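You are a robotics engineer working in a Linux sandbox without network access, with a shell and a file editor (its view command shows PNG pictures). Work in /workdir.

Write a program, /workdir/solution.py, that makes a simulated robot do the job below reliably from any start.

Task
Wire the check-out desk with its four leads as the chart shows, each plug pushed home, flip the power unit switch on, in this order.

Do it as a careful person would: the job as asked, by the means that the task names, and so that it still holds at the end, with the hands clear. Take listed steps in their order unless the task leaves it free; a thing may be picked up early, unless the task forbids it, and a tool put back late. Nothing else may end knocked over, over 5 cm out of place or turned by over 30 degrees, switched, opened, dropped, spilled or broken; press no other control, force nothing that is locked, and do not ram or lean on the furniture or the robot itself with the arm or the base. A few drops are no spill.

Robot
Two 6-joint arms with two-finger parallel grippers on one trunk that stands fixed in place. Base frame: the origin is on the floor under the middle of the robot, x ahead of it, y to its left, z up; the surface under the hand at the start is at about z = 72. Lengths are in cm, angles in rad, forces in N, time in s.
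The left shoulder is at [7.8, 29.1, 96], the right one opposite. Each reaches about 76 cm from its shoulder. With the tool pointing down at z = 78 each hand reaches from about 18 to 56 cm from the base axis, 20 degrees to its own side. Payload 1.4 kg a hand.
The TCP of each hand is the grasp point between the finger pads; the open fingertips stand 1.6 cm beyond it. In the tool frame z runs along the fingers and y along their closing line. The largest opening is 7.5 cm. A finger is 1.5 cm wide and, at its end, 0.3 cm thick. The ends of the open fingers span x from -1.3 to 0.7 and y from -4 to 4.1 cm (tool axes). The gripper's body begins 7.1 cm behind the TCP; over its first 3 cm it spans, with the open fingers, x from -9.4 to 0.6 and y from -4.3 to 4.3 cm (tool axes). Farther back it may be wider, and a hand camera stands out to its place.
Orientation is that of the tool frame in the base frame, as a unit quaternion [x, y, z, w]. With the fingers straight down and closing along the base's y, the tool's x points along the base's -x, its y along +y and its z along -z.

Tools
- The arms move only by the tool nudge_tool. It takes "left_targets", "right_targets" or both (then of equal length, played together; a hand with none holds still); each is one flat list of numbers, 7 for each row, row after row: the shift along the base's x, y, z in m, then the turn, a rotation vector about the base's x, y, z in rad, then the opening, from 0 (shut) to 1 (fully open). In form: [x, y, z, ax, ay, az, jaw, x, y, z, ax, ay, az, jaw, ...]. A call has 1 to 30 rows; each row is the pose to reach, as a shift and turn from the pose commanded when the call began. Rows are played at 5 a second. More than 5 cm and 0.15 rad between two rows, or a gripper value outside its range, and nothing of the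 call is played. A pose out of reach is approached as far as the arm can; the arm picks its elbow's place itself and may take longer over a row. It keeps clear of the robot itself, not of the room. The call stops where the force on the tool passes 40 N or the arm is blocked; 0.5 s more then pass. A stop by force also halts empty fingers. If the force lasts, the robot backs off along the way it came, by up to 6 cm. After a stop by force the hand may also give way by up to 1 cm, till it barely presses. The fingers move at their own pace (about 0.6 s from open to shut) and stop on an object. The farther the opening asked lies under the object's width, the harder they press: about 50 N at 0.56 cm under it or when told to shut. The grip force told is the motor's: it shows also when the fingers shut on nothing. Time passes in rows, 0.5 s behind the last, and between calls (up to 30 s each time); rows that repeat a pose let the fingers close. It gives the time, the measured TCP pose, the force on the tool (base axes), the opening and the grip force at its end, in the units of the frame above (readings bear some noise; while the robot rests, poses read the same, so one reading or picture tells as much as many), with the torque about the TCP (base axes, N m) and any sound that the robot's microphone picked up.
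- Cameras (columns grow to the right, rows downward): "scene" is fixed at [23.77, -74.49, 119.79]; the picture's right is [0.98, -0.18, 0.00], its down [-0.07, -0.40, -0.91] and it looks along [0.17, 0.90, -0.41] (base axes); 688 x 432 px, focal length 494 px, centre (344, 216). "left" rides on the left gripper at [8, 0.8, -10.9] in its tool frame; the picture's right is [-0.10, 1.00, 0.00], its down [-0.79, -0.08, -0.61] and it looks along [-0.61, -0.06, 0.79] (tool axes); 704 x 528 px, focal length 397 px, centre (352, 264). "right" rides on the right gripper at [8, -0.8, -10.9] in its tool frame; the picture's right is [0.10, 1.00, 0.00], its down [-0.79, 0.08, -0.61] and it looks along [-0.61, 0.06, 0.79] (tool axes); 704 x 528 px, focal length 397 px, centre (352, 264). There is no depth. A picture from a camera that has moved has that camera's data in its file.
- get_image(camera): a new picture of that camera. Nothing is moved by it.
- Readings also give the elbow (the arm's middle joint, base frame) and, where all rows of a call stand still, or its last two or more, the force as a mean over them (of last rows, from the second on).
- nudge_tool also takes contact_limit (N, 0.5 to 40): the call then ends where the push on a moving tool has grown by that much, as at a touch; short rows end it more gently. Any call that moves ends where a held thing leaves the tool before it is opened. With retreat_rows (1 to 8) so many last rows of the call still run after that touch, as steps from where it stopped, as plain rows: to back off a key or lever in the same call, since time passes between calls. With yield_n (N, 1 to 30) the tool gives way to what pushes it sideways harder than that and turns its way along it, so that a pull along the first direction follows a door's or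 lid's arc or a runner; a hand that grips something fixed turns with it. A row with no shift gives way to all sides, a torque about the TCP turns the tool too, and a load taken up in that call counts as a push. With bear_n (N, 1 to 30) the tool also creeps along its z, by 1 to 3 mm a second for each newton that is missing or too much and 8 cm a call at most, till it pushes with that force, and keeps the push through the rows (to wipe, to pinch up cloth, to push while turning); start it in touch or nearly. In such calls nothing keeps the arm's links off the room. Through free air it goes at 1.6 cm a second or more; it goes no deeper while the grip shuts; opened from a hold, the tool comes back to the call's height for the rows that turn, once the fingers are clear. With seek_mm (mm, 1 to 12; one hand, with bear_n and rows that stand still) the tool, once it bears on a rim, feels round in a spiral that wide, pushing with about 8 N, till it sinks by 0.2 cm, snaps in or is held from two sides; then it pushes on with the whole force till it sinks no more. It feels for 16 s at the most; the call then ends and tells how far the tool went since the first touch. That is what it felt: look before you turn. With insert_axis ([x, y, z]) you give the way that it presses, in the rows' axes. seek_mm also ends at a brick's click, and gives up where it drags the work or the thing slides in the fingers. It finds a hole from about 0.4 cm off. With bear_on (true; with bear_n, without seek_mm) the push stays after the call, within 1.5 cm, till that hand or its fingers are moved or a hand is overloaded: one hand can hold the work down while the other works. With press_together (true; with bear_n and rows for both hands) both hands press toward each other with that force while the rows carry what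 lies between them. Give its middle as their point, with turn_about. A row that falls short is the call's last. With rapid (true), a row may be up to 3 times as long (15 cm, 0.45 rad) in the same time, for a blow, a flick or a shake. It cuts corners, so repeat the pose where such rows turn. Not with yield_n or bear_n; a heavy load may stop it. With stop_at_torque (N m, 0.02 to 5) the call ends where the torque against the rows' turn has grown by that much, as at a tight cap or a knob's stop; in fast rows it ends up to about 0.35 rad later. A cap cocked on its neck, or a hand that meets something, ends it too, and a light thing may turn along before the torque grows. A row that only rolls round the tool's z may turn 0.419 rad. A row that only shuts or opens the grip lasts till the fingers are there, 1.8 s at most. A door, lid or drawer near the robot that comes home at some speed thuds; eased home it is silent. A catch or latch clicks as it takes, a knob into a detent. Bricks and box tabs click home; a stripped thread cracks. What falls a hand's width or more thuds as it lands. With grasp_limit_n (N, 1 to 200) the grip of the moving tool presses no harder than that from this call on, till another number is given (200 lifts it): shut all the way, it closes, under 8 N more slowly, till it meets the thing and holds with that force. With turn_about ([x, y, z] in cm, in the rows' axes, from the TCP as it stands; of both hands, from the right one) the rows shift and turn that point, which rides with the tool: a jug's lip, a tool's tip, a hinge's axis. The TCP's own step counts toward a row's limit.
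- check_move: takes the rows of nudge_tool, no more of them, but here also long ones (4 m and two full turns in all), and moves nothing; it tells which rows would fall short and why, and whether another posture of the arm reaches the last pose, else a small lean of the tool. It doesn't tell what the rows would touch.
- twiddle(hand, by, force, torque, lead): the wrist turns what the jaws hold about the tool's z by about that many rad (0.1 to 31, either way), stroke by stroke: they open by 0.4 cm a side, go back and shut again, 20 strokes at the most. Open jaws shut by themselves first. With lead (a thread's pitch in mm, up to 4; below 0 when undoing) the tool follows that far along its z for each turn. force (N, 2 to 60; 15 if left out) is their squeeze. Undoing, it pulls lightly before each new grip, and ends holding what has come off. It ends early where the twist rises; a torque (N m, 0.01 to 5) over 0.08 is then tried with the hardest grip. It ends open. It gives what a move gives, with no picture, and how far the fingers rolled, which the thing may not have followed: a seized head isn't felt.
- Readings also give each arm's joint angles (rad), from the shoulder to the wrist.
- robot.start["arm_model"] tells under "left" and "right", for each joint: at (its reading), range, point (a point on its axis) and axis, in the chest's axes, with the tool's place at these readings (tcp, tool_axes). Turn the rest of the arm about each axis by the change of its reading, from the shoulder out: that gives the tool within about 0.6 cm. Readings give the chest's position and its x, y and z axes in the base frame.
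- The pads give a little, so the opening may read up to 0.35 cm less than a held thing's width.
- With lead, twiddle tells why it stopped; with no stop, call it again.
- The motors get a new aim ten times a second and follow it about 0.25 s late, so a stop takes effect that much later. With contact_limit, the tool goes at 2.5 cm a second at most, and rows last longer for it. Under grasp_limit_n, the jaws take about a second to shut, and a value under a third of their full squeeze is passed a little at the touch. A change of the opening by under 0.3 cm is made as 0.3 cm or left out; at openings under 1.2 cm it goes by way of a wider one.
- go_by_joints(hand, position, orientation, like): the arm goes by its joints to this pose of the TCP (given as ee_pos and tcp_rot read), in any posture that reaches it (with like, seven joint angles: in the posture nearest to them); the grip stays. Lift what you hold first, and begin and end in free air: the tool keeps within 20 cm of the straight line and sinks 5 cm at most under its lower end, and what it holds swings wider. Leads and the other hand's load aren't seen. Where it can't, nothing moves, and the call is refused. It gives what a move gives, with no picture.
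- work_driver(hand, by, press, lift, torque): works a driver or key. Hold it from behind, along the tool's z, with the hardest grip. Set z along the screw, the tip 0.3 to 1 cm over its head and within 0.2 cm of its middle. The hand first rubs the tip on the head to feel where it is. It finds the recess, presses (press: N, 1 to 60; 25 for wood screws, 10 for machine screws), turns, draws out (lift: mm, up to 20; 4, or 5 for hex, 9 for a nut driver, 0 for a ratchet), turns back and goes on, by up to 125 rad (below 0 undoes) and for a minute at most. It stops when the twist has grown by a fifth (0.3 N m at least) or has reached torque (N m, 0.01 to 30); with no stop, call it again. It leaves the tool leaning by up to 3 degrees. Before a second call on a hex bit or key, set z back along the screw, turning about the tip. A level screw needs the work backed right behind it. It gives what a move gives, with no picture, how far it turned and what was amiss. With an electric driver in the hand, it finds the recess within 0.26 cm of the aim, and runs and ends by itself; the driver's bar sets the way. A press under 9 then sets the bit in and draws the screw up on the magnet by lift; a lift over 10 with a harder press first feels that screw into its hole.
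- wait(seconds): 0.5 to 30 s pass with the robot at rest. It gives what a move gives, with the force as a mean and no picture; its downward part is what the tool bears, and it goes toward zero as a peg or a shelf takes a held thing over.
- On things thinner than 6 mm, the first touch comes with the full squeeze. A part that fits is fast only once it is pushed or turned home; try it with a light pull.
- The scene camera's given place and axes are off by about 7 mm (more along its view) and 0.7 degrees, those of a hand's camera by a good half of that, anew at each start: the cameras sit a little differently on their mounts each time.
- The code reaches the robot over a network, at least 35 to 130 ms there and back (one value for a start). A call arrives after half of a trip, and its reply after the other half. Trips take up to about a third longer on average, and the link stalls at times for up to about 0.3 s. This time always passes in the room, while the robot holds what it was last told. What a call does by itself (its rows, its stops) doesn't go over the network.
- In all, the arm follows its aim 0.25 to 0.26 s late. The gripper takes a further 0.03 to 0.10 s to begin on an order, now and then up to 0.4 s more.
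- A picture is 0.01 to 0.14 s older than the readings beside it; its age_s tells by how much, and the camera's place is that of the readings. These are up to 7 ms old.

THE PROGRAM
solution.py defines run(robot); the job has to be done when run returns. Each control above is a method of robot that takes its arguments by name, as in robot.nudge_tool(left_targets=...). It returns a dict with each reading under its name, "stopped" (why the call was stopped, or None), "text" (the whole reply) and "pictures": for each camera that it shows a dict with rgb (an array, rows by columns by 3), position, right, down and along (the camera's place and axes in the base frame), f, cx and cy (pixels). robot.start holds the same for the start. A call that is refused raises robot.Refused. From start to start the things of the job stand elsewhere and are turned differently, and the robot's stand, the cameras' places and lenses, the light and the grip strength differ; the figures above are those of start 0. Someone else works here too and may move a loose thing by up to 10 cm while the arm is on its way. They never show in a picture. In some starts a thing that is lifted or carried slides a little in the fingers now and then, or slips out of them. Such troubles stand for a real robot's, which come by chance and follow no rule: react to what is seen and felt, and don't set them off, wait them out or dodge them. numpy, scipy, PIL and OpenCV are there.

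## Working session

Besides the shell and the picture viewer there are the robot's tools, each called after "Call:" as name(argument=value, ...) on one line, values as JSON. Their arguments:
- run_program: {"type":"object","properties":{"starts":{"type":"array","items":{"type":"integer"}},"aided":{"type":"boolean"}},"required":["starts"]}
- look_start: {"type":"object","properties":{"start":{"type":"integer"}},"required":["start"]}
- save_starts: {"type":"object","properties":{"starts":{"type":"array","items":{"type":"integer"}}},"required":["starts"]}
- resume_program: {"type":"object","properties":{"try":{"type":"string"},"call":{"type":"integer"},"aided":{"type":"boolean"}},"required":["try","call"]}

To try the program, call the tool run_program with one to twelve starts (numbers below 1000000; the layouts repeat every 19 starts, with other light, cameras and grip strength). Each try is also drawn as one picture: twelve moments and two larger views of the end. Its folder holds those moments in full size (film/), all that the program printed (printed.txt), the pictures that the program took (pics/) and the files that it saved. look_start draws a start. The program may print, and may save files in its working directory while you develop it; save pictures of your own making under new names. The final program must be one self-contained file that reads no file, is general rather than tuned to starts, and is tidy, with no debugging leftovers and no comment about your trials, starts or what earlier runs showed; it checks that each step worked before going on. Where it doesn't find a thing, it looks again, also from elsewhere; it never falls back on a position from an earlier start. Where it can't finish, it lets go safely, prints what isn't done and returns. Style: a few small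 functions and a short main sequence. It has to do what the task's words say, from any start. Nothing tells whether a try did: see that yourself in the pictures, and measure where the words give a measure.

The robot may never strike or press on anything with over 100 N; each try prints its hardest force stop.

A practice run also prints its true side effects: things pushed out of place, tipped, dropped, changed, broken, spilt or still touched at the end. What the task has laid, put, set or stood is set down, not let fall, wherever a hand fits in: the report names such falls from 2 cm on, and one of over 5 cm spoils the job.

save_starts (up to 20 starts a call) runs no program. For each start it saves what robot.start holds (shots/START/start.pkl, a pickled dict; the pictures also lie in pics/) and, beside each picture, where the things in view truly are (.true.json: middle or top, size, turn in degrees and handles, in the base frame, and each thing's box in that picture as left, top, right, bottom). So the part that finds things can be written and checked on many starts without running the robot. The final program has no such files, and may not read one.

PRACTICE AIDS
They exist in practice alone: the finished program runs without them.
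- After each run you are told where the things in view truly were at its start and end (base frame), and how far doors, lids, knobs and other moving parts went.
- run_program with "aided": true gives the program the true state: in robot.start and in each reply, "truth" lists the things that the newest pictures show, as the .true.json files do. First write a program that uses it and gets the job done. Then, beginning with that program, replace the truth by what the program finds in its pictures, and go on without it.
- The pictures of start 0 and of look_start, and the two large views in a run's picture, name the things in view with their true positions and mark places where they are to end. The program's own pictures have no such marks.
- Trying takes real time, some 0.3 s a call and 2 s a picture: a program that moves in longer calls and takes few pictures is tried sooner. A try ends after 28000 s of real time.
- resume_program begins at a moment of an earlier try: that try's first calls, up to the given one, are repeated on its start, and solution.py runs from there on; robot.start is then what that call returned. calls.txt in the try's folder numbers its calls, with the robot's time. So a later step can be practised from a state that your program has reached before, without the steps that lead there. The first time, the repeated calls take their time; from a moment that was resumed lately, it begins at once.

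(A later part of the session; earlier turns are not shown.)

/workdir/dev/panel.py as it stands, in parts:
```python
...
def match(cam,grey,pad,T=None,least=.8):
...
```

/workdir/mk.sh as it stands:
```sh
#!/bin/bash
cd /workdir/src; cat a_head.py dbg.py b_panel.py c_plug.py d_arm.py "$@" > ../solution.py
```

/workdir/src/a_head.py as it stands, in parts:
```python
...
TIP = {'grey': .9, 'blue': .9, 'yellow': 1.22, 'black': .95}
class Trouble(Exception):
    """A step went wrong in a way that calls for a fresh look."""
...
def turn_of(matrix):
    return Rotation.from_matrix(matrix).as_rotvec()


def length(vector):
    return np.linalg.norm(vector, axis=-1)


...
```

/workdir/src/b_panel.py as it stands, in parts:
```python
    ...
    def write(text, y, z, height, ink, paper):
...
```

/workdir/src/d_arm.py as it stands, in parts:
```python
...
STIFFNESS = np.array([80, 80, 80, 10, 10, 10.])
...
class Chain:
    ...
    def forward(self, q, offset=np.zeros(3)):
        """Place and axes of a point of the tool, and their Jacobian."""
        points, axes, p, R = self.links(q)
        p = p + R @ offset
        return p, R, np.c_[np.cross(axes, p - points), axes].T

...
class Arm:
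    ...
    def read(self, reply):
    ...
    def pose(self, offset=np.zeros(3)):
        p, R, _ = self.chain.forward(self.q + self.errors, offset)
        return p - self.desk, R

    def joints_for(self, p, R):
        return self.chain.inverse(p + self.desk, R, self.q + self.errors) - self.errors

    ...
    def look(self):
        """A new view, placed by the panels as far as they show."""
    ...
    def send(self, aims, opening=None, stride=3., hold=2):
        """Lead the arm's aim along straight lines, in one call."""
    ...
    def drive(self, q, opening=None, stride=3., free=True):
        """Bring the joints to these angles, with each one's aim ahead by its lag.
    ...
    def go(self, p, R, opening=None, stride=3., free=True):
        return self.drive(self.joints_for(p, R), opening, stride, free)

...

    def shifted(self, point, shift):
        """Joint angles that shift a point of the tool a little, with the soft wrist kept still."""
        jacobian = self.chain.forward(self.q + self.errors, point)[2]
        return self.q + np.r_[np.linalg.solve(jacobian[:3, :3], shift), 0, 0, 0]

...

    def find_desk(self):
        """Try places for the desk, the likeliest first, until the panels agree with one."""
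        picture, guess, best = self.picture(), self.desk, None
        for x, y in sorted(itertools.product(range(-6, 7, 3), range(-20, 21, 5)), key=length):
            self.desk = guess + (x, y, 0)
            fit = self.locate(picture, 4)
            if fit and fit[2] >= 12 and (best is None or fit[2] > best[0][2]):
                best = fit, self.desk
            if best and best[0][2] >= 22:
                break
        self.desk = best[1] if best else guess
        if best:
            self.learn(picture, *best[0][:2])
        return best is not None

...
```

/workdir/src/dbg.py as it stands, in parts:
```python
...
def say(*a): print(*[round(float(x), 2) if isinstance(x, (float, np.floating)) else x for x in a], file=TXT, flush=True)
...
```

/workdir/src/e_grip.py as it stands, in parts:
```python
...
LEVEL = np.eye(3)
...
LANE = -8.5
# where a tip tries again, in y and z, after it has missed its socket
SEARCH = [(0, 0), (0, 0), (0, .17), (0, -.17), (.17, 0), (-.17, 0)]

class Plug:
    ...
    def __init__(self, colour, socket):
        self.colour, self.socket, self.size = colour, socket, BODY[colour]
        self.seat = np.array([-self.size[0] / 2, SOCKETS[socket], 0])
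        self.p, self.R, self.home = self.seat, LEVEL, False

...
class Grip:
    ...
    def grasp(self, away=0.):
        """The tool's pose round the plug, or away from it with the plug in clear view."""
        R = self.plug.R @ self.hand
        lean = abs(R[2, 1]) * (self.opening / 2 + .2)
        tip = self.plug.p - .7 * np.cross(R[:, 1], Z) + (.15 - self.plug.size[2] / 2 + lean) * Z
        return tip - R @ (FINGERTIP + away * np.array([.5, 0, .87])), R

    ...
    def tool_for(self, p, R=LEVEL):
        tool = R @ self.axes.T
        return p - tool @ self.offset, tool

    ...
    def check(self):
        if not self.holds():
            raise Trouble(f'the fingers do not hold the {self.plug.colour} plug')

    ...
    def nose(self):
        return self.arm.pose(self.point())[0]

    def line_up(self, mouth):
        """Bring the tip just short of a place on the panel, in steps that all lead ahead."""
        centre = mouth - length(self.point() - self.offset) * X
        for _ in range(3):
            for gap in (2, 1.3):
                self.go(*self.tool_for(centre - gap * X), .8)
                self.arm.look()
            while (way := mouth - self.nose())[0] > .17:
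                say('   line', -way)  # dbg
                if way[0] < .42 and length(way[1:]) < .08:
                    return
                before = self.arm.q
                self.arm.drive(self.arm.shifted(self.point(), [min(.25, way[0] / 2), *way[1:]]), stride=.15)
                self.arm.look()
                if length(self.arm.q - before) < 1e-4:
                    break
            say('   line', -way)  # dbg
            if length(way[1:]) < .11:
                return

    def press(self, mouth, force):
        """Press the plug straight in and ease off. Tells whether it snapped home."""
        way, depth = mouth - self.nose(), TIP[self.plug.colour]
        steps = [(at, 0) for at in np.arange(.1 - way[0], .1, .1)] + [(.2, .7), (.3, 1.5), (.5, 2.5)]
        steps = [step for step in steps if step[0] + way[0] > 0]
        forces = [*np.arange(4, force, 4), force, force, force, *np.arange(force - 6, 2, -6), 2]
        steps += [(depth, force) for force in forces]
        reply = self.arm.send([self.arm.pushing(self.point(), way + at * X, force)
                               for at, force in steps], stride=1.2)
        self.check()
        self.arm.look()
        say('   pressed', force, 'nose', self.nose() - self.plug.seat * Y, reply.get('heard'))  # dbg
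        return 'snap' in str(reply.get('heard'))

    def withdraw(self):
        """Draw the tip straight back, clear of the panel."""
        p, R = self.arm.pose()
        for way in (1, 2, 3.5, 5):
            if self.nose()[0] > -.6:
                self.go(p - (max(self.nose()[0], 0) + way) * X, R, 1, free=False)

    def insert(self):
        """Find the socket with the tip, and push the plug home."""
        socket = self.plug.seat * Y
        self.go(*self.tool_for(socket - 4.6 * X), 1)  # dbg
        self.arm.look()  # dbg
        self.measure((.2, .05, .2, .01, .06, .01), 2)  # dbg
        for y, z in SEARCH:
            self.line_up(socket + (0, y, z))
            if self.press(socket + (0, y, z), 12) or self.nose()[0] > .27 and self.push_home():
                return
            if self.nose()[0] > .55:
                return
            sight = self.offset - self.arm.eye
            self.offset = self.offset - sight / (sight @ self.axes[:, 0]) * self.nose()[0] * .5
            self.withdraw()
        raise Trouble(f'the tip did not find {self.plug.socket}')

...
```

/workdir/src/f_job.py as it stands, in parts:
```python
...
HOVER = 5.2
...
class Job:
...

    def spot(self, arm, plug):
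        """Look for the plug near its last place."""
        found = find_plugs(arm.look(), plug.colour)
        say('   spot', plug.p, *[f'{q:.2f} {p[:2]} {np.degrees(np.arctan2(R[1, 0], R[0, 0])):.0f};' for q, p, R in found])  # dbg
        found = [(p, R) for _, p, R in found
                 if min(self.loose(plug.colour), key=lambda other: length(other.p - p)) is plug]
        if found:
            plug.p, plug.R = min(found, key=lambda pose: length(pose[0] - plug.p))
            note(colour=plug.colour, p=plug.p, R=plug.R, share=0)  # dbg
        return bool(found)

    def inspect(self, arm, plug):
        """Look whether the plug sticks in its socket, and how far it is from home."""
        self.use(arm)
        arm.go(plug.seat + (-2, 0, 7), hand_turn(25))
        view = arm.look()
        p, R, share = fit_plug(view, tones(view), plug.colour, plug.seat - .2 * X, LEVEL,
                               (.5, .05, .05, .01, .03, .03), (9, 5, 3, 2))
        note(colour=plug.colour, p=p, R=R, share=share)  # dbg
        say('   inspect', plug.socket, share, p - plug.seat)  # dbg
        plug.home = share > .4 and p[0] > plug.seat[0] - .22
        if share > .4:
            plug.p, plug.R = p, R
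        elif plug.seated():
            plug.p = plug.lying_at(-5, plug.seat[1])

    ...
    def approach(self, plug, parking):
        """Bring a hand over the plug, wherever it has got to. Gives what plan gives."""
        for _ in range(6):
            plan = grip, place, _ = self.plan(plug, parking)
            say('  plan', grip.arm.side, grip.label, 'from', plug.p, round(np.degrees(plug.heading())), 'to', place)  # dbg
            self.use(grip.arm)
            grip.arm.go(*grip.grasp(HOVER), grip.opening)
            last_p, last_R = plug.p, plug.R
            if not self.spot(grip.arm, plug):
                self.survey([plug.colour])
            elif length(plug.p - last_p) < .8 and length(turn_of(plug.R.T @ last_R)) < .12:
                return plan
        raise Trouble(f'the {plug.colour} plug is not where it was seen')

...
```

View /workdir/runs/011_start4/film.png

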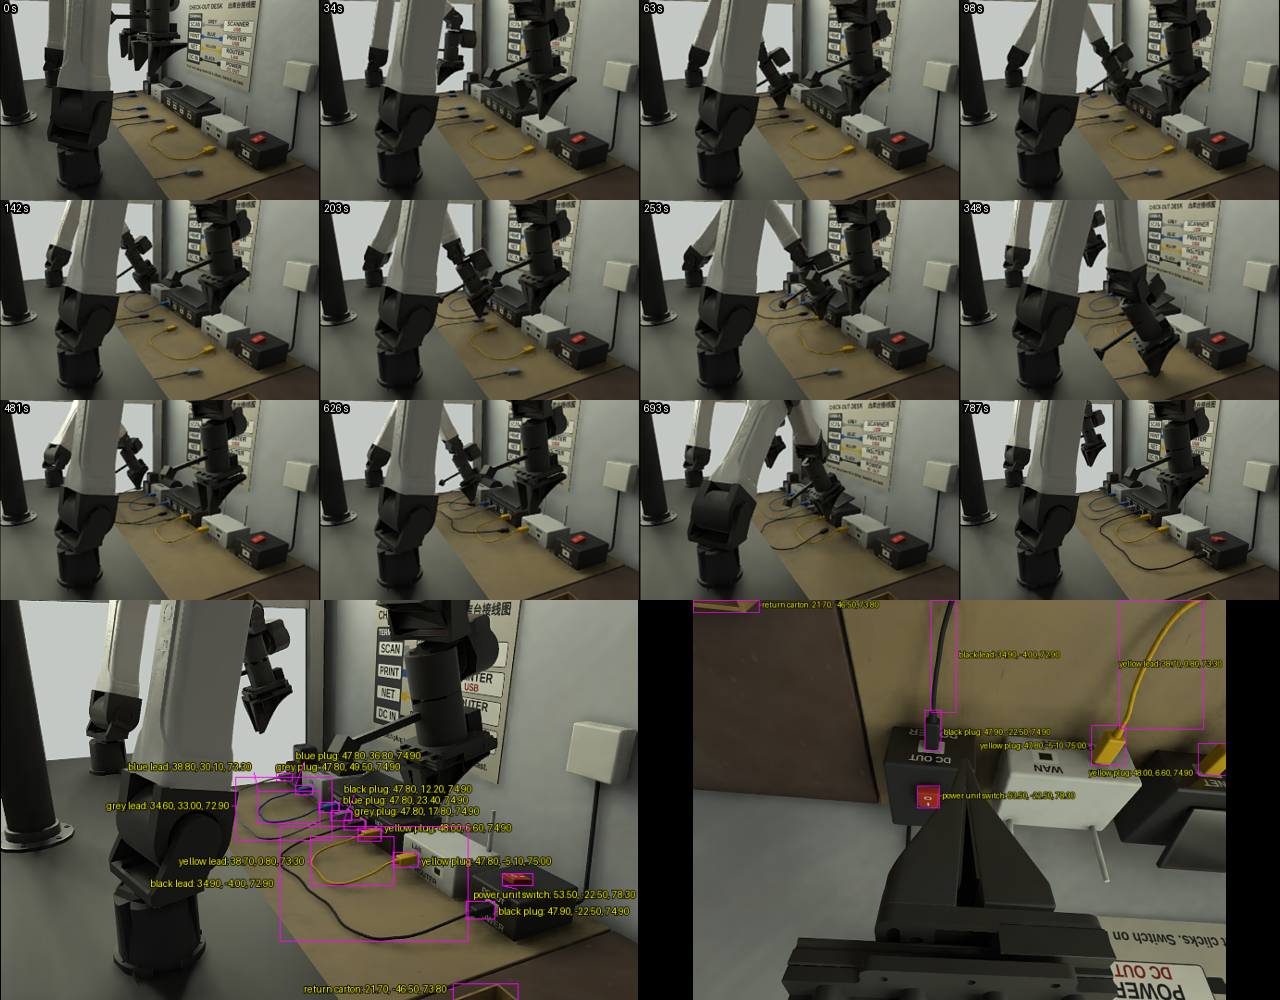

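```bash
cd /workdir && awk '/STEP TERMINAL NET/,/take/' runs/011_start0/log.txt | grep -E "spot" | cut -c1-160; awk '/STEP TERMINAL PRINT/,/STEP PRINTER/' runs/011_start6/log.txt | grep -vE "sweep|look.*(take|put)" | sed -n '/insert/,$p' | sed -E 's/ look (#[0-9]+) . [^ ]* ([0-9]+) tcp.*surprise/  \1 \2/; s/ F .*//' | paste -s -d' ' | sed -E 's/ (l [0-9]+\.[0-9] at)/\n\1/g; s/ +/ /g' | head -24 | cut -c1-200; grep -h -E "check" runs/011_start6/log.txt | cut -c1-150 | head -12
```

```text
 look #68 r spot<approach 32 tcp [-16.09 -15.22   2.7 ] surprise [-0.13 -0.7  -0.34]
   spot [-14.09 -13.41  -2.28]
 look #73 r spot<approach 31 tcp [-15.87 -15.13   2.79] surprise [-0.08 -0.64 -0.33]
   spot [-14.09 -13.41  -2.28]
 look #78 r spot<approach 32 tcp [-16.03 -14.92   2.98] surprise [-0.06 -0.58 -0.37]
   spot [-14.09 -13.41  -2.28] 1.98 [-14.06 -13.31] 21;
 #31 31 [-0.11 -0.09 0.04] #32 31 [-0. -0. -0.01] measure 0.95 [-0.06 0. 0.03] [ 0.11 0.44 -0.22] offset [-0.21 -0.03 1.65]
l 99.4 at [-5.46 8.43 1.37] e [-0.22 0.86 -0.79 -0.43 -0.33 -0.47] #33 30 [0.02 0. 0.01]
l 101.0 at [-4.78 8.4 1.42] e [-0.25 1.01 -0.64 0.36 -0.61 -0.48] #34 27 [ 0. -0. -0.] line [-1.29 -0.04 0.13]
l 102.7 at [-4.65 8.45 1.19] e [-0.32 0.8 -0.6 0.02 -0.52 -0.43] #35 27 [-0.02 0.01 -0.01] line [-1.15 0.04 -0.09]
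l 104.2 at [-4.61 8.44 1.22] e [-0.44 0.87 -0.82 0.03 -0.35 -0.27] #36 27 [ 0. -0.03 -0. ] line [-1.08 0.03 -0.06]
l 105.8 at [-4.44 8.5 1.27] e [-0.46 0.94 -0.96 0.06 -0.46 -0.2 ] #37 27 [ 0. -0. 0.01] line [-0.92 0.09 0. ]
l 107.3 at [-4.12 8.38 1.35] e [-0.51 0.94 -0.77 -0.04 -0.4 -0.15] #38 27 [-0.01 0.02 -0.01] line [-0.6 -0. 0.06]
l 109.1 at [-3.86 8.43 1.35] e [-0.49 1.08 -0.79 -0.19 -0.36 -0.17] #39 27 [-0. -0.02 -0. ] line [-0.32 0.01 0.07]
l 115.2 at [-3.21 8.54 1.19] e [-0.96 1.22 -1.7 -3.7 0.7 0.03] #40 27 [-0.1 -0.07 -0.01] pressed 12 nose [ 0.2 0.11 -0.12] None
l 117.2 at [-4.44 8.59 0.94] e [ 0.43 -1.3 0.32 -0.14 0.77 0.63]
l 118.6 at [-5.55 8.55 0.92] e [ 0.21 -1.46 0.3 -0.25 0.42 -0.65] #41 29 [ 0.18 0.25 -0.09]
l 120.1 at [-4.68 8.35 1.25] e [ 0.21 0.82 -0.7 0.6 -0.43 -0.43] #42 27 [0.03 0.04 0.11] line [-1.24 -0.06 0.13]
l 122.5 at [-4.44 8.62 1.25] e [-0.26 0.95 -0.84 0.32 -0.3 -0.22] #43 28 [-0.09 -0.17 0.01] line [-1.1 -0.02 0.02]
l 124.0 at [-4.38 8.46 1.17] e [-0.42 0.82 -0.83 0.24 -0.32 -0.15] #44 26 [-0. -0.05 -0.01] line [-0.98 -0.03 -0.09]
l 125.6 at [-4.3 8.55 1.17] e [-0.38 0.89 -1.1 0.35 -0.25 -0.08] #45 27 [ 0. -0.02 -0.02] line [-0.89 0.12 -0.09]
l 127.1 at [-3.88 8.27 1.38] e [-0.35 0.87 -0.64 0.18 -0.29 -0.13] #46 26 [0.02 0.04 0.02] line [-0.45 -0.12 0.18]
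l 128.9 at [-3.7 8.44 1.22] e [-0.41 0.93 -0.8 0.24 -0.2 -0.04] #47 27 [-0.03 -0.01 0.01] line [-0.31 0.01 0. ]
l 135.0 at [-3.29 8.68 1.04] e [-0.82 1.11 -2.05 -3.28 0.76 0.02] #48 26 [-0.12 -0.07 -0.07] pressed 12 nose [ 0.02 0.24 -0.29] None
l 136.9 at [-4.39 8.68 0.96] e [ 0.5 -1.32 0.31 -0.21 0.81 0.59]
l 138.3 at [-5.43 8.46 1.4 ] e [ 0.35 -1.39 0.52 -0.58 0.62 0.49] #49 30 [ 0.2 0.24 -0.04]
l 139.9 at [-4.8 8.44 1.4 ] e [ 0.21 0.99 -1.01 0.81 -0.56 -0.63] #50 29 [0.04 0.04 0.11] line [-1.35 0.05 0.1 ]
l 141.9 at [-4.46 8.55 1.44] e [-0.13 1.04 -0.93 0.58 -0.26 -0.27] #51 27 [-0.1 -0.23 -0.01] line [-1.15 -0.1 0.03]
l 143.6 at [-4.4 8.37 1.39] e [-0.41 1.03 -0.96 0.49 -0.37 -0.28] #52 27 [ 0. -0. 0.] line [-1. -0.02 -0.01]
l 145.2 at [-4.14 8.28 1.45] e [-0.59 1.01 -0.81 0.46 -0.33 -0.25] #53 25 [-0.02 -0.02 -0. ] line [-0.76 -0.15 0.06]
  check l 2 [-18.8  10.1  -1.2] left hand would fall short: row 1, 2 (row 1: the arm would meet the robot's body; short by 4.8 cm and 0.14 rad; no cle
  check l 2 [-18.45   9.85  -1.19] left hand would fall short: row 2 (row 2: the arm would meet the robot's body; short by 4.8 cm and 0.0 rad; no clea
  check r 2 [-18.8  10.1  -1.2] right hand would fall short: row 1, 2 (row 1: the arm would meet the robot's body; short by 9.6 cm and 0.14 rad; no cl
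  check r 2 [-18.45   9.85  -1.19] right hand would fall short: row 2 (row 2: the arm would meet the robot's body; short by 4.7 cm and 0.0 rad; no cle
  check l 2 [-18.8  10.1  -1.2] left hand would fall short: row 1, 2 (row 1: the arm would meet the robot's body; short by 4.9 cm and 0.157 rad; no cl
  check l 2 [-18.45   9.85  -1.19] left hand would fall short: row 2 (row 2: the arm would meet the robot's body; short by 4.8 cm and 0.0 rad; no clea
  check r 2 [-18.8  10.1  -1.2] right hand would fall short: row 1, 2 (row 1: the arm would meet the robot's body; short by 10.0 cm and 0.14 rad; no c
  check r 2 [-18.45   9.85  -1.19] right hand would fall short: row 2 (row 2: the arm would meet the robot's body; short by 4.7 cm and 0.0 rad; no cle
  check l 2 [-16.59   3.42  -1.2 ] left hand would fall short: row 1, 2 (row 1: the arm would meet the robot's body; short by 7.3 cm and 0.052 rad; no
  check l 2 [-16.16   3.46  -1.19] left hand would fall short: row 2 (row 2: the arm would meet the robot's body; short by 4.1 cm and 0.0 rad; no clea
  check l 2 [-15.54   3.54  -1.3 ] left hand would fall short: row 1 (row 1: the arm would meet the robot's body; short by 1.7 cm and 0.192 rad; anoth
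  check r 2 [-16.59   3.42  -1.2 ] right hand would fall short: row 1, 2 (row 1: the arm would meet the robot's body; short by 7.9 cm and 0.052 rad; n
```

```bash
cd /workdir && cat > dev/ed.py <<'E'
def sub(path, *pairs):
    path='/workdir/src/'+path; s=open(path).read()
    for a,b in pairs:
        assert s.count(a)>=1, a
        s=s.replace(a,b)
    open(path,'w').write(s)
def cut(path, start, end, new):
    path='/workdir/src/'+path; s=open(path).read(); a=s.index(start); b=s.index(end,a) if end else len(s)
    open(path,'w').write(s[:a]+new+s[b:])
E
python - <<'E'
import sys; sys.path.insert(0,'dev')
from ed import *
cut('d_arm.py',"    def shifted(","    def find_desk(",'''    def shifted(self, q, point, shift):
        """Joint angles near q that shift a point of the tool, with the soft wrist kept still."""
        jacobian = self.chain.forward(q + self.errors, point)[2]
        return q + np.r_[np.linalg.solve(jacobian[:3, :3], shift), 0, 0, 0]

    def pushing(self, point, shift, force, torque=np.zeros(3)):
        """The aim that shifts a point of the tool and presses it ahead (N, and N m about it)."""
        q = self.shifted(self.q, point, shift)
        way = np.clip((self.shifted(q, point, X) - q) / .004, -1, 1)
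        load = np.r_[force / 100, 0, 0, torque] @ self.chain.forward(q + self.errors, point)[2]
        return q + self.sag + way * self.friction + load / STIFFNESS

''')
cut('e_grip.py',"    def line_up(","    def withdraw(",'''    def line_up(self, mouth):
        """Bring the tip just short of a place on the panel, in steps that all lead ahead.

        The wrist is set at the outset, such that the plug is straight when it is well in.
        """
        arm, point = self.arm, self.point()
        centre = mouth - length(point - self.offset) * X
        for _ in range(3):
            for gap in (1.9, 1.2):
                straight = arm.joints_for(*self.tool_for(centre + .6 * X))
                arm.drive(arm.shifted(straight, point, -(gap + .6) * X), stride=.8)
                self.check()
                arm.look()
            for _ in range(10):
                way = mouth - self.nose()
                say('   line', -way, np.degrees(turn_of(self.pose()[1])))  # dbg
                if way[0] < .27 and length(way[1:]) < .09 or way[0] < .1:
                    break
                arm.drive(arm.shifted(arm.q, point, [min(.3, way[0] / 2), *way[1:]]), stride=.15)
                arm.look()
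            if length(way[1:]) < .13:
                return

    def press(self, mouth, force, wiggle=0):
        """Press the plug straight in, rocking it by a torque, and ease off."""
        way, depth = mouth - self.nose(), TIP[self.plug.colour]
        entry = [(at, 0) for at in np.arange(.1 - way[0], .1, .1)] + [(.2, .7), (.3, 1.5), (.5, 2.5)]
        steps = [(at, push) for at, push in entry if at + way[0] > 0]
        steps += [(depth, push) for push in np.arange(4, force, 3)]
        rocking = (Z, Z, -Z, -Z, Y, Y, -Y, -Y, 0 * Y) if wiggle else [Y] * 3
        steps += [(depth, force, wiggle * axis) for axis in rocking]
        steps += [(depth, push) for push in (*np.arange(force - 5, 3, -5), 2)]
        reply = self.arm.send([self.arm.pushing(self.point(), way + at * X, *load)
                               for at, *load in steps], stride=3)
        self.plug.snapped |= 'snap' in str(reply.get('heard'))
        self.check()
        self.arm.look()
        say('   pressed', force, 'nose', self.nose() - self.plug.seat * Y, np.degrees(turn_of(self.pose()[1])).round(1), reply.get('heard'))  # dbg

''')
cut('e_grip.py',"        for y, z in SEARCH:",None,'''        self.plug.snapped = False
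        for y, z in SEARCH:
            self.line_up(socket + (0, y, z))
            self.press(socket + (0, y, z), 12)
            if self.nose()[0] > .16:
                self.push_home()
            if self.plug.snapped or self.nose()[0] > .55:
                return
            sight = self.offset - self.arm.eye
            self.offset = self.offset - sight / (sight @ self.axes[:, 0]) * self.nose()[0] * .5
            self.withdraw()
        raise Trouble(f'the tip did not find {self.plug.socket}')

    def push_home(self):
        for force, wiggle in PUSHES:
            if not self.plug.snapped and self.nose()[0] > .16:
                self.press(self.nose() * (Y + Z), force, wiggle)

''')
sub('e_grip.py',("SEARCH = [","# force and rocking torque of the pushes that drive a plug home\nPUSHES = [(22, 0), (24, .25), (26, .4), (30, 0)]\nSEARCH = ["),
("self.p, self.R, self.home = self.seat, LEVEL, False","self.p, self.R, self.snapped, self.home = self.seat, LEVEL, False, False"))
sub('e_grip.py',("# where a tip tries again, in y and z, after it has missed its socket\n",""),("SEARCH = [","# where a tip tries again, in y and z, after it has missed its socket\nSEARCH = ["))
sub('f_job.py',("plug.home = share > .4 and p[0] > plug.seat[0] - .22","plug.snapped &= bool(share > .35 and p[0] > plug.seat[0] - .3)\n        plug.home = plug.snapped"),
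("        if share > .4:\n","        if share > .35:\n"),
('''            grip.arm.go(*grip.grasp(HOVER), grip.opening)
            last_p, last_R = plug.p, plug.R
            if not self.spot(grip.arm, plug):
''','''            last_p, last_R = plug.p, plug.R
            if not any(self.spot(grip, away) for away in (HOVER, HOVER, HOVER + 1.5)):
'''),('''    def spot(self, arm, plug):
        """Look for the plug near its last place."""
''','''    def spot(self, grip, away):
        """Look for the plug near its last place."""
        arm, plug = grip.arm, grip.plug
        arm.go(*grip.grasp(away), grip.opening)
'''))
E
./mk.sh e_grip.py f_job.py
cat > dev/sum.py <<'E'
# digest: only what went off the plain path
import sys,glob,re
for d in sorted(glob.glob(f'/workdir/runs/{sys.argv[1]}*'),key=lambda d:int(d.split('start')[-1])):
    T=open(d+'/log.txt').read(); steps=T.split('STEP ')
    print('==',d.split('/')[-1],'| snaps',len(re.findall(r'pressed.*snap',T)),'surveys',T.count('SURVEY'),'|',open(d+'/printed.txt').read().strip().split('\n')[-1][:80])
    for i,s in enumerate(steps):
        ev=[]; look=''
        for l in s.split('\n')[1:]:
            m=re.match(r' look (#\d+)',l)
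            if m: look=m[1]
            l=re.sub(r' +',' ',l).replace('[ ','[')
            if l.startswith('TROUBLE'): ev.append(f'{look} {l[:90]}')
            elif l.startswith('SURVEY') and i: ev.append(f'{look} {l[:70]}')
            elif '!!' in l and not re.search(r'!! heard: (snap|click)$',l): ev.append(f"{look} !!{l.split('!!')[1][:110]}")
            elif l.startswith(' pressed'):
                f=float(l.split()[1]); x=float(re.search(r'\[(\S+)',l)[1])
                if f>22 or (f==12 and x<.3): ev.append(f'{look}{l}'.replace(' None','').replace('nose ',''))
            elif l.startswith(' measure'):
                v=[float(a) for a in re.findall(r'-?\d+\.\d*',l)]
                if v[0]<.35 or max(map(abs,v[1:4]))>.2 or abs(v[5])>5.5: ev.append(f"{look}{l.split('offset')[0]}")
            elif l.startswith(' inspect'):
                v=[float(a) for a in re.findall(r'-?\d+\.\d*',l)]
                if v[0]<.45 or v[1]<-.2: ev.append(look+l)
        if ev: print('  ',s.split('\n')[0][:24].replace('TERMINAL ','') if i else 'setup','::',' | '.join(ev)[:int(sys.argv[2]) if len(sys.argv)>2 else 700])
E
```

```text
(no output)
```

Call:
run_program(starts=[0,4,13,14,15,17])

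```text
start 0: the program ran to its end; ended at 739 s after 688 calls; force stops 1, the hardest at 40 N; side effects: none; picture: runs/012_start0/film.png
truly, at the start (base frame, cm): grey lead middle [27.1, -11.0, 72.2]; grey plug middle [37.8, 7.6, 72.6], turned -83.0 degrees; grey plug middle [42.1, -26.1, 72.6], turned -83.0 degrees; blue lead middle [35.5, 21.9, 72.3]; blue plug middle [42.9, 32.1, 72.6], turned -83.0 degrees; blue plug middle [45.1, 13.7, 72.6], turned -83.0 degrees; yellow lead middle [30.4, -14.8, 72.3]; yellow plug middle [35.5, -3.3, 72.7], turned -70.0 degrees; yellow plug middle [41.7, -20.3, 72.7], turned -70.0 degrees; black lead middle [27.4, 31.6, 72.2]; black plug middle [44.1, 45.3, 72.6], turned -104.0 degrees; black plug middle [36.0, 11.8, 72.6], turned -104.0 degrees; power unit switch middle [53.5, -27.5, 78.3], turned to -14.0 degrees (shut -14.0, open 14.0)
truly, at the end (base frame, cm): grey lead middle [34.5, 28.4, 72.9]; grey plug middle [47.8, 44.5, 75.0], turned -90.0 degrees; grey plug middle [47.8, 12.8, 74.9], turned -90.0 degrees; blue lead middle [38.8, 25.1, 73.4]; blue plug middle [47.8, 31.8, 75.0], turned -90.0 degrees; blue plug middle [47.8, 18.4, 75.0], turned -90.0 degrees; yellow lead middle [38.8, -4.3, 73.3]; yellow plug middle [48.0, 1.6, 75.0], turned -90.0 degrees; yellow plug middle [48.0, -10.2, 74.9], turned -90.0 degrees; black lead middle [34.9, -9.5, 73.0]; black plug middle [47.9, 7.2, 75.0], turned -90.0 degrees; black plug middle [47.9, -27.5, 75.0], turned -90.0 degrees; power unit switch middle [53.5, -27.5, 78.3], turned to 13.9 degrees (shut -14.0, open 14.0); return carton middle [21.7, -51.5, 73.8], turned -90.0 degrees
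truly, parts that move: power unit switch turns from -14 (shut) to 14 (open) degrees: -14 at the start, -14 to 13.9 on the way, 13.9 at the end
The desk is wired and switched on.

start 4: the program ran to its end; ended at 756 s after 711 calls; force stops 0; side effects: none; picture: runs/012_start4/film.png
truly, at the start (base frame, cm): grey lead middle [24.2, -1.6, 72.2]; grey plug middle [40.0, 12.8, 72.6], turned -100.0 degrees; grey plug middle [33.9, -20.7, 72.6], turned -100.0 degrees; blue lead middle [31.7, 38.3, 72.3]; blue plug middle [41.5, 46.2, 72.6], turned -99.0 degrees; blue plug middle [38.6, 27.9, 72.6], turned -99.0 degrees; yellow lead middle [33.8, -6.4, 72.3]; yellow plug middle [40.7, 4.0, 72.7], turned -79.0 degrees; yellow plug middle [44.0, -13.6, 72.7], turned -79.0 degrees; black lead middle [27.1, 38.3, 72.2]; black plug middle [43.3, 52.6, 72.6], turned -101.0 degrees; black plug middle [36.4, 18.8, 72.6], turned -101.0 degrees; power unit switch middle [53.5, -22.5, 78.3], turned to -14.0 degrees (shut -14.0, open 14.0)
truly, at the end (base frame, cm): grey lead middle [34.5, 33.4, 72.9]; grey plug middle [47.8, 49.5, 75.0], turned -90.0 degrees; grey plug middle [47.8, 17.8, 75.0], turned -90.0 degrees; blue lead middle [38.8, 30.1, 73.3]; blue plug middle [47.8, 36.8, 74.9], turned -90.0 degrees; blue plug middle [47.8, 23.4, 74.9], turned -90.0 degrees; yellow lead middle [38.8, 0.7, 73.4]; yellow plug middle [48.0, 6.6, 75.0], turned -90.0 degrees; yellow plug middle [48.0, -5.2, 75.0], turned -90.0 degrees; black lead middle [34.9, -4.5, 73.0]; black plug middle [47.9, 12.2, 75.0], turned -90.0 degrees; black plug middle [47.9, -22.5, 75.0], turned -90.0 degrees; power unit switch middle [53.5, -22.5, 78.3], turned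 to 14.0 degrees (shut -14.0, open 14.0); return carton middle [21.7, -46.5, 73.8], turned -90.0 degrees
truly, parts that move: power unit switch turns from -14 (shut) to 14 (open) degrees: -14 at the start, -14 to 14 on the way, 14 at the end
The desk is wired and switched on.

start 13: the program ran to its end; ended at 1090 s after 1077 calls; force stops 0; side effects: none; picture: runs/012_start13/film.png
truly, at the start (base frame, cm): grey lead middle [21.6, -15.5, 72.2]; grey plug middle [34.2, 1.8, 72.6], turned -89.0 degrees; grey plug middle [35.1, -32.2, 72.6], turned -88.0 degrees; blue lead middle [19.5, 21.2, 72.6]; blue plug middle [25.1, 32.6, 72.6], turned -71.0 degrees; blue plug middle [30.1, 14.9, 72.6], turned -72.0 degrees; yellow lead middle [24.5, -13.6, 72.3]; yellow plug middle [30.1, -2.4, 72.7], turned -72.0 degrees; yellow plug middle [35.6, -19.5, 72.7], turned -72.0 degrees; black lead middle [21.4, 21.1, 72.2]; black plug middle [39.5, 9.8, 72.6], turned -71.0 degrees; power unit switch middle [48.5, -27.5, 78.3], turned to -14.0 degrees (shut -14.0, open 14.0)
truly, at the end (base frame, cm): grey lead middle [29.7, 28.0, 72.9]; grey plug middle [42.8, 44.5, 75.0], turned -90.0 degrees; grey plug middle [42.8, 12.8, 74.9], turned -90.0 degrees; blue lead middle [33.7, 25.4, 73.4]; blue plug middle [42.8, 31.8, 75.0], turned -90.0 degrees; blue plug middle [42.8, 18.5, 75.0], turned -94.0 degrees; yellow lead middle [36.6, -0.2, 74.7]; yellow plug middle [43.0, 1.6, 75.0], turned -90.0 degrees; yellow plug middle [43.0, -10.2, 75.0], turned -90.0 degrees; black lead middle [29.7, -1.9, 73.0]; black plug middle [42.9, 7.2, 75.0], turned -90.0 degrees; black plug middle [37.8, -2.7, 73.0], turned -8.0 degrees; power unit switch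 middle [48.5, -27.5, 78.3], turned to -14.0 degrees (shut -14.0, open 14.0); return carton middle [16.7, -51.5, 73.8], turned -90.0 degrees
truly, parts that move: power unit switch turns from -14 (shut) to 14 (open) degrees: -14 at the start, -14 to -14 on the way, -14 at the end
POWER DC OUT: no hand can move the black plug
POWER DC OUT: no hand can move the black plug
POWER DC OUT: no hand can move the black plug
POWER DC OUT: no hand can move the black plug
POWER DC OUT: no hand can move the black plug
POWER DC OUT: no hand can move the black plug
POWER DC OUT: no hand can move the black plug
POWER DC OUT: no hand can move the black plug
POWER DC OUT: no hand can move the black plug
POWER DC OUT: no hand can move the black plug
POWER DC OUT: no hand can move the black plug
POWER DC OUT: no hand can move the black plug
POWER DC OUT: no hand can move the black plug
POWER DC OUT: no hand can move the black plug
POWER DC OUT: no hand can move the black plug
POWER DC OUT: no hand can move the black plug
POWER DC OUT: no hand can move the black plug
POWER DC OUT: no hand can move the black plug
POWER DC OUT: no hand can move the black plug
POWER DC OUT: no hand can move the black plug
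POWER DC OUT: no hand can move the black plug
POWER DC OUT: no hand can move the black plug
POWER DC OUT: no hand can move the black plug
POWER DC OUT: no hand can move the black plug
POWER DC OUT: no hand can move the black plug
POWER DC OUT: no hand can move the black plug
POWER DC OUT: no hand can move the black plug
POWER DC OUT: no hand can move the black plug
Stopped: not every plug stays home.
Not done: the black plug is not home in POWER DC OUT.
Not done: the switch is off.

start 14: the program ran to its end; ended at 864 s after 853 calls; force stops 0; side effects: none; picture: runs/012_start14/film.png
truly, at the start (base frame, cm): grey lead middle [21.3, -13.9, 72.2]; grey plug middle [33.1, 4.0, 72.6], turned -86.0 degrees; grey plug middle [35.4, -30.0, 72.6], turned -86.0 degrees; blue lead middle [18.6, 23.0, 72.3]; blue plug middle [23.5, 34.6, 72.6], turned -70.0 degrees; blue plug middle [29.8, 17.2, 72.6], turned -70.0 degrees; yellow lead middle [27.0, -14.7, 72.3]; yellow plug middle [34.3, -4.6, 72.7], turned -82.0 degrees; yellow plug middle [36.9, -22.4, 72.7], turned -82.0 degrees; black lead middle [15.7, 21.6, 71.9]; black plug middle [24.3, 41.4, 72.6], turned -77.0 degrees; black plug middle [32.4, 7.8, 72.6], turned -76.0 degrees; power unit switch middle [48.5, -27.5, 78.3], turned to -14.0 degrees (shut -14.0, open 14.0)
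truly, at the end (base frame, cm): grey lead middle [29.6, 27.7, 72.9]; grey plug middle [42.8, 44.5, 75.0], turned -90.0 degrees; grey plug middle [42.8, 12.7, 74.9], turned -88.0 degrees; blue lead middle [33.8, 25.1, 73.4]; blue plug middle [42.8, 31.8, 74.9], turned -90.0 degrees; blue plug middle [42.8, 18.4, 74.9], turned -90.0 degrees; yellow lead middle [33.8, -4.2, 73.4]; yellow plug middle [43.0, 1.6, 75.0], turned -91.0 degrees; yellow plug middle [43.0, -10.2, 75.0], turned -90.0 degrees; black lead middle [30.0, -9.2, 73.0]; black plug middle [42.9, 7.2, 75.0], turned -90.0 degrees; black plug middle [42.9, -27.5, 75.0], turned -90.0 degrees; power unit switch middle [48.5, -27.5, 78.3], turned to 14.0 degrees (shut -14.0, open 14.0); return carton middle [16.7, -51.5, 73.8], turned -90.0 degrees
truly, parts that move: power unit switch turns from -14 (shut) to 14 (open) degrees: -14 at the start, -14 to 14 on the way, 14 at the end
The desk is wired and switched on.

start 15: the program ran to its end; ended at 1042 s after 1025 calls; force stops 0; side effects: none; picture: runs/012_start15/film.png
truly, at the start (base frame, cm): grey lead middle [18.4, -18.4, 72.2]; grey plug middle [28.1, 0.7, 72.6], turned -80.0 degrees; grey plug middle [34.2, -32.8, 72.6], turned -80.0 degrees; blue lead middle [24.7, 28.2, 72.3]; blue plug middle [37.1, 30.5, 72.6], turned -127.0 degrees; blue plug middle [26.0, 15.6, 72.6], turned -129.0 degrees; yellow lead middle [23.5, -21.1, 72.3]; yellow plug middle [30.4, -10.7, 72.7], turned -79.0 degrees; yellow plug middle [33.7, -28.4, 72.7], turned -79.0 degrees; black lead middle [27.2, 26.2, 72.3]; black plug middle [40.3, 43.2, 72.6], turned -91.0 degrees; black plug middle [39.9, 8.7, 72.6], turned -91.0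 degrees; power unit switch middle [48.5, -32.5, 78.3], turned to -14.0 degrees (shut -14.0, open 14.0)
truly, at the end (base frame, cm): grey lead middle [29.6, 23.1, 72.9]; grey plug middle [42.8, 39.5, 75.0], turned -90.0 degrees; grey plug middle [42.8, 7.8, 75.0], turned -90.0 degrees; blue lead middle [34.4, 18.0, 74.2]; blue plug middle [42.8, 26.8, 74.9], turned -90.0 degrees; blue plug middle [42.8, 13.4, 75.0], turned -89.0 degrees; yellow lead middle [33.9, -9.2, 73.3]; yellow plug middle [43.0, -3.4, 75.0], turned -90.0 degrees; yellow plug middle [43.0, -15.2, 75.0], turned -90.0 degrees; black lead middle [35.5, -7.8, 74.1]; black plug middle [42.8, 2.3, 75.0], turned -93.0 degrees; black plug middle [42.9, -32.5, 75.0], turned -91.0 degrees; power unit switch middle [48.5, -32.5, 78.3], turned to 14.0 degrees (shut -14.0, open 14.0); return carton middle [16.7, -56.5, 73.8], turned -90.0 degrees
truly, parts that move: power unit switch turns from -14 (shut) to 14 (open) degrees: -14 at the start, -14 to 14 on the way, 14 at the end
SCANNER USB: the tip did not find SCANNER USB
The desk is wired and switched on.

start 17: the program ran to its end; ended at 816 s after 765 calls; force stops 0; side effects: none; picture: runs/012_start17/film.png
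truly, at the start (base frame, cm): grey lead middle [29.6, -14.5, 72.2]; grey plug middle [40.5, 3.9, 72.6], turned -83.0 degrees; grey plug middle [44.5, -29.8, 72.6], turned -83.0 degrees; blue lead middle [34.0, 22.4, 72.3]; blue plug middle [40.9, 32.9, 72.6], turned -80.0 degrees; blue plug middle [44.0, 14.6, 72.6], turned -80.0 degrees; yellow lead middle [32.9, -12.6, 72.3]; yellow plug middle [45.1, -9.5, 72.7], turned -122.0 degrees; yellow plug middle [35.6, -24.8, 72.7], turned -121.0 degrees; black lead middle [19.4, 20.1, 71.3]; black plug middle [25.5, 40.8, 72.6], turned -70.0 degrees; black plug middle [37.8, 8.5, 72.6], turned -69.0 degrees; power unit switch middle [53.5, -27.5, 78.3], turned to -14.0 degrees (shut -14.0, open 14.0)
truly, at the end (base frame, cm): grey lead middle [34.6, 28.0, 72.9]; grey plug middle [47.8, 44.5, 75.0], turned -90.0 degrees; grey plug middle [47.8, 12.8, 75.0], turned -90.0 degrees; blue lead middle [38.8, 25.1, 73.3]; blue plug middle [47.8, 18.4, 74.9], turned -90.0 degrees; yellow lead middle [38.8, -4.3, 73.4]; yellow plug middle [48.0, 1.6, 75.0], turned -91.0 degrees; yellow plug middle [48.0, -10.2, 75.0], turned -90.0 degrees; black lead middle [34.9, -9.3, 73.0]; black plug middle [47.9, 7.2, 75.0], turned -90.0 degrees; black plug middle [47.9, -27.5, 75.0], turned -90.0 degrees; power unit switch middle [53.5, -27.5, 78.3], turned to 14.0 degrees (shut -14.0, open 14.0); return carton middle [21.7, -51.5, 73.8], turned -90.0 degrees
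truly, parts that move: power unit switch turns from -14 (shut) to 14 (open) degrees: -14 at the start, -14 to 14 on the way, 14 at the end
The desk is wired and switched on.
```

```bash
cd /workdir && ls && wc -l src/*.py solution.py && python dev/sum.py 012 160 | head -120
```

```text
dev
mk.sh
pics
runs
shots
solution.py
src
src_old
start0
view
   100 src/a_head.py
   145 src/b_panel.py
   140 src/c_plug.py
   281 src/d_arm.py
    15 src/dbg.py
   197 src/e_grip.py
   318 src/f_job.py
    62 src/x1.py
    84 src/x2.py
    72 src/x3.py
  1196 solution.py
  2610 total
== 012_start0 | snaps 8 surveys 2 | The desk is wired and switched on.
   ROUTER LAN None :: #114 pressed 24 [1.32 0.05 -0.09] [-0.1 -0.6 0. ] snap
   DC IN 15 :: #130 measure 0.34 [0.07 -0.04 0. ] [-0.11 0.67 0.83] 
   DC IN None :: #216 pressed 12 [0.17 0.19 -0.42] [0.5 1.1 -0.2] | #217 !! stopped in row 20 (left hand): the arm was blocked; the commanded pose is now the measured one | #218
== 012_start4 | snaps 8 surveys 2 | The desk is wired and switched on.
   DC IN None :: #234 measure 0.23 [0.24 -0.06 0.01] [0.04 0.75 0.12] 
== 012_start13 | snaps 9 surveys 3 | Not done: the switch is off.
   PRINT None :: #53 pressed 12 [0.07 -0.13 -0.31] [0.3 1. -0.5]
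   SCAN None :: #253 SURVEY gre 2.03 [-8.61 -6.68] -2; | #263 !! heard: pop, pop
   DC IN None :: #298 measure 0.4 [-0.27 -0. 0.13] [0.16 1.52 0.28]  | #320 pressed 12 [0.13 0.19 -0.31] [0.7 1.3 -0.1]
   POWER DC OUT None :: #343 TROUBLE no hand can move the black plug | #343 TROUBLE no hand can move the black plug | #343 TROUBLE no hand can move the black plug | #343 TROUBLE no han
== 012_start14 | snaps 8 surveys 2 | The desk is wired and switched on.
   NET None :: #113 pressed 12 [0.08 -0.17 -0.2 ] [-0.9 1.3 0.5]
   SCAN None :: #227 measure 0.78 [0.06 -0. -0.1 ] [-0.26 -6.34 -0.27]  | #237 !! stopped in row 18 (left hand): the arm was blocked; the commanded pose is now the measured one
   DC IN None :: #256 measure 0.43 [0.24 -0.06 0.01] [-0.15 0.34 0.28] 
== 012_start15 | snaps 8 surveys 2 | The desk is wired and switched on.
   DC IN 15 :: #151 measure 0.52 [0.41 -0.05 0.05] [0.12 -1.11 -0.25] 
   SCANNER USB None :: #203 !! stopped in row 11 (left hand): the arm was blocked; the commanded pose is now the measured one | #204 pressed 24 [0.43 -0.02 0.1 ] [0. 1.4 0.6] | #204 !
   DC IN None :: #351 pressed 24 [0.54 0.01 0.09] [1.1 1.6 0.1] | #352 pressed 26 [0.57 0.01 0.08] [1.5 2.1 -0.1] | #352 !! stopped in row 12 (left hand): the arm was blocked; t
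== 012_start17 | snaps 8 surveys 2 | The desk is wired and switched on.
   DC IN 15 :: #145 measure 0.3 [0.14 -0.01 0.03] [-0.09 -2.08 0.25] 
   DC IN None :: #251 measure 0.3 [0.25 -0.03 0.02] [-0.05 0.29 0.26] 
   POWER DC OUT None :: #287 !! stopped in row 10 (right hand): the arm was blocked; the commanded pose is now the measured one heard: snap | #290 inspect SCANNER USB 0.42 [-0.09 -0.02
```

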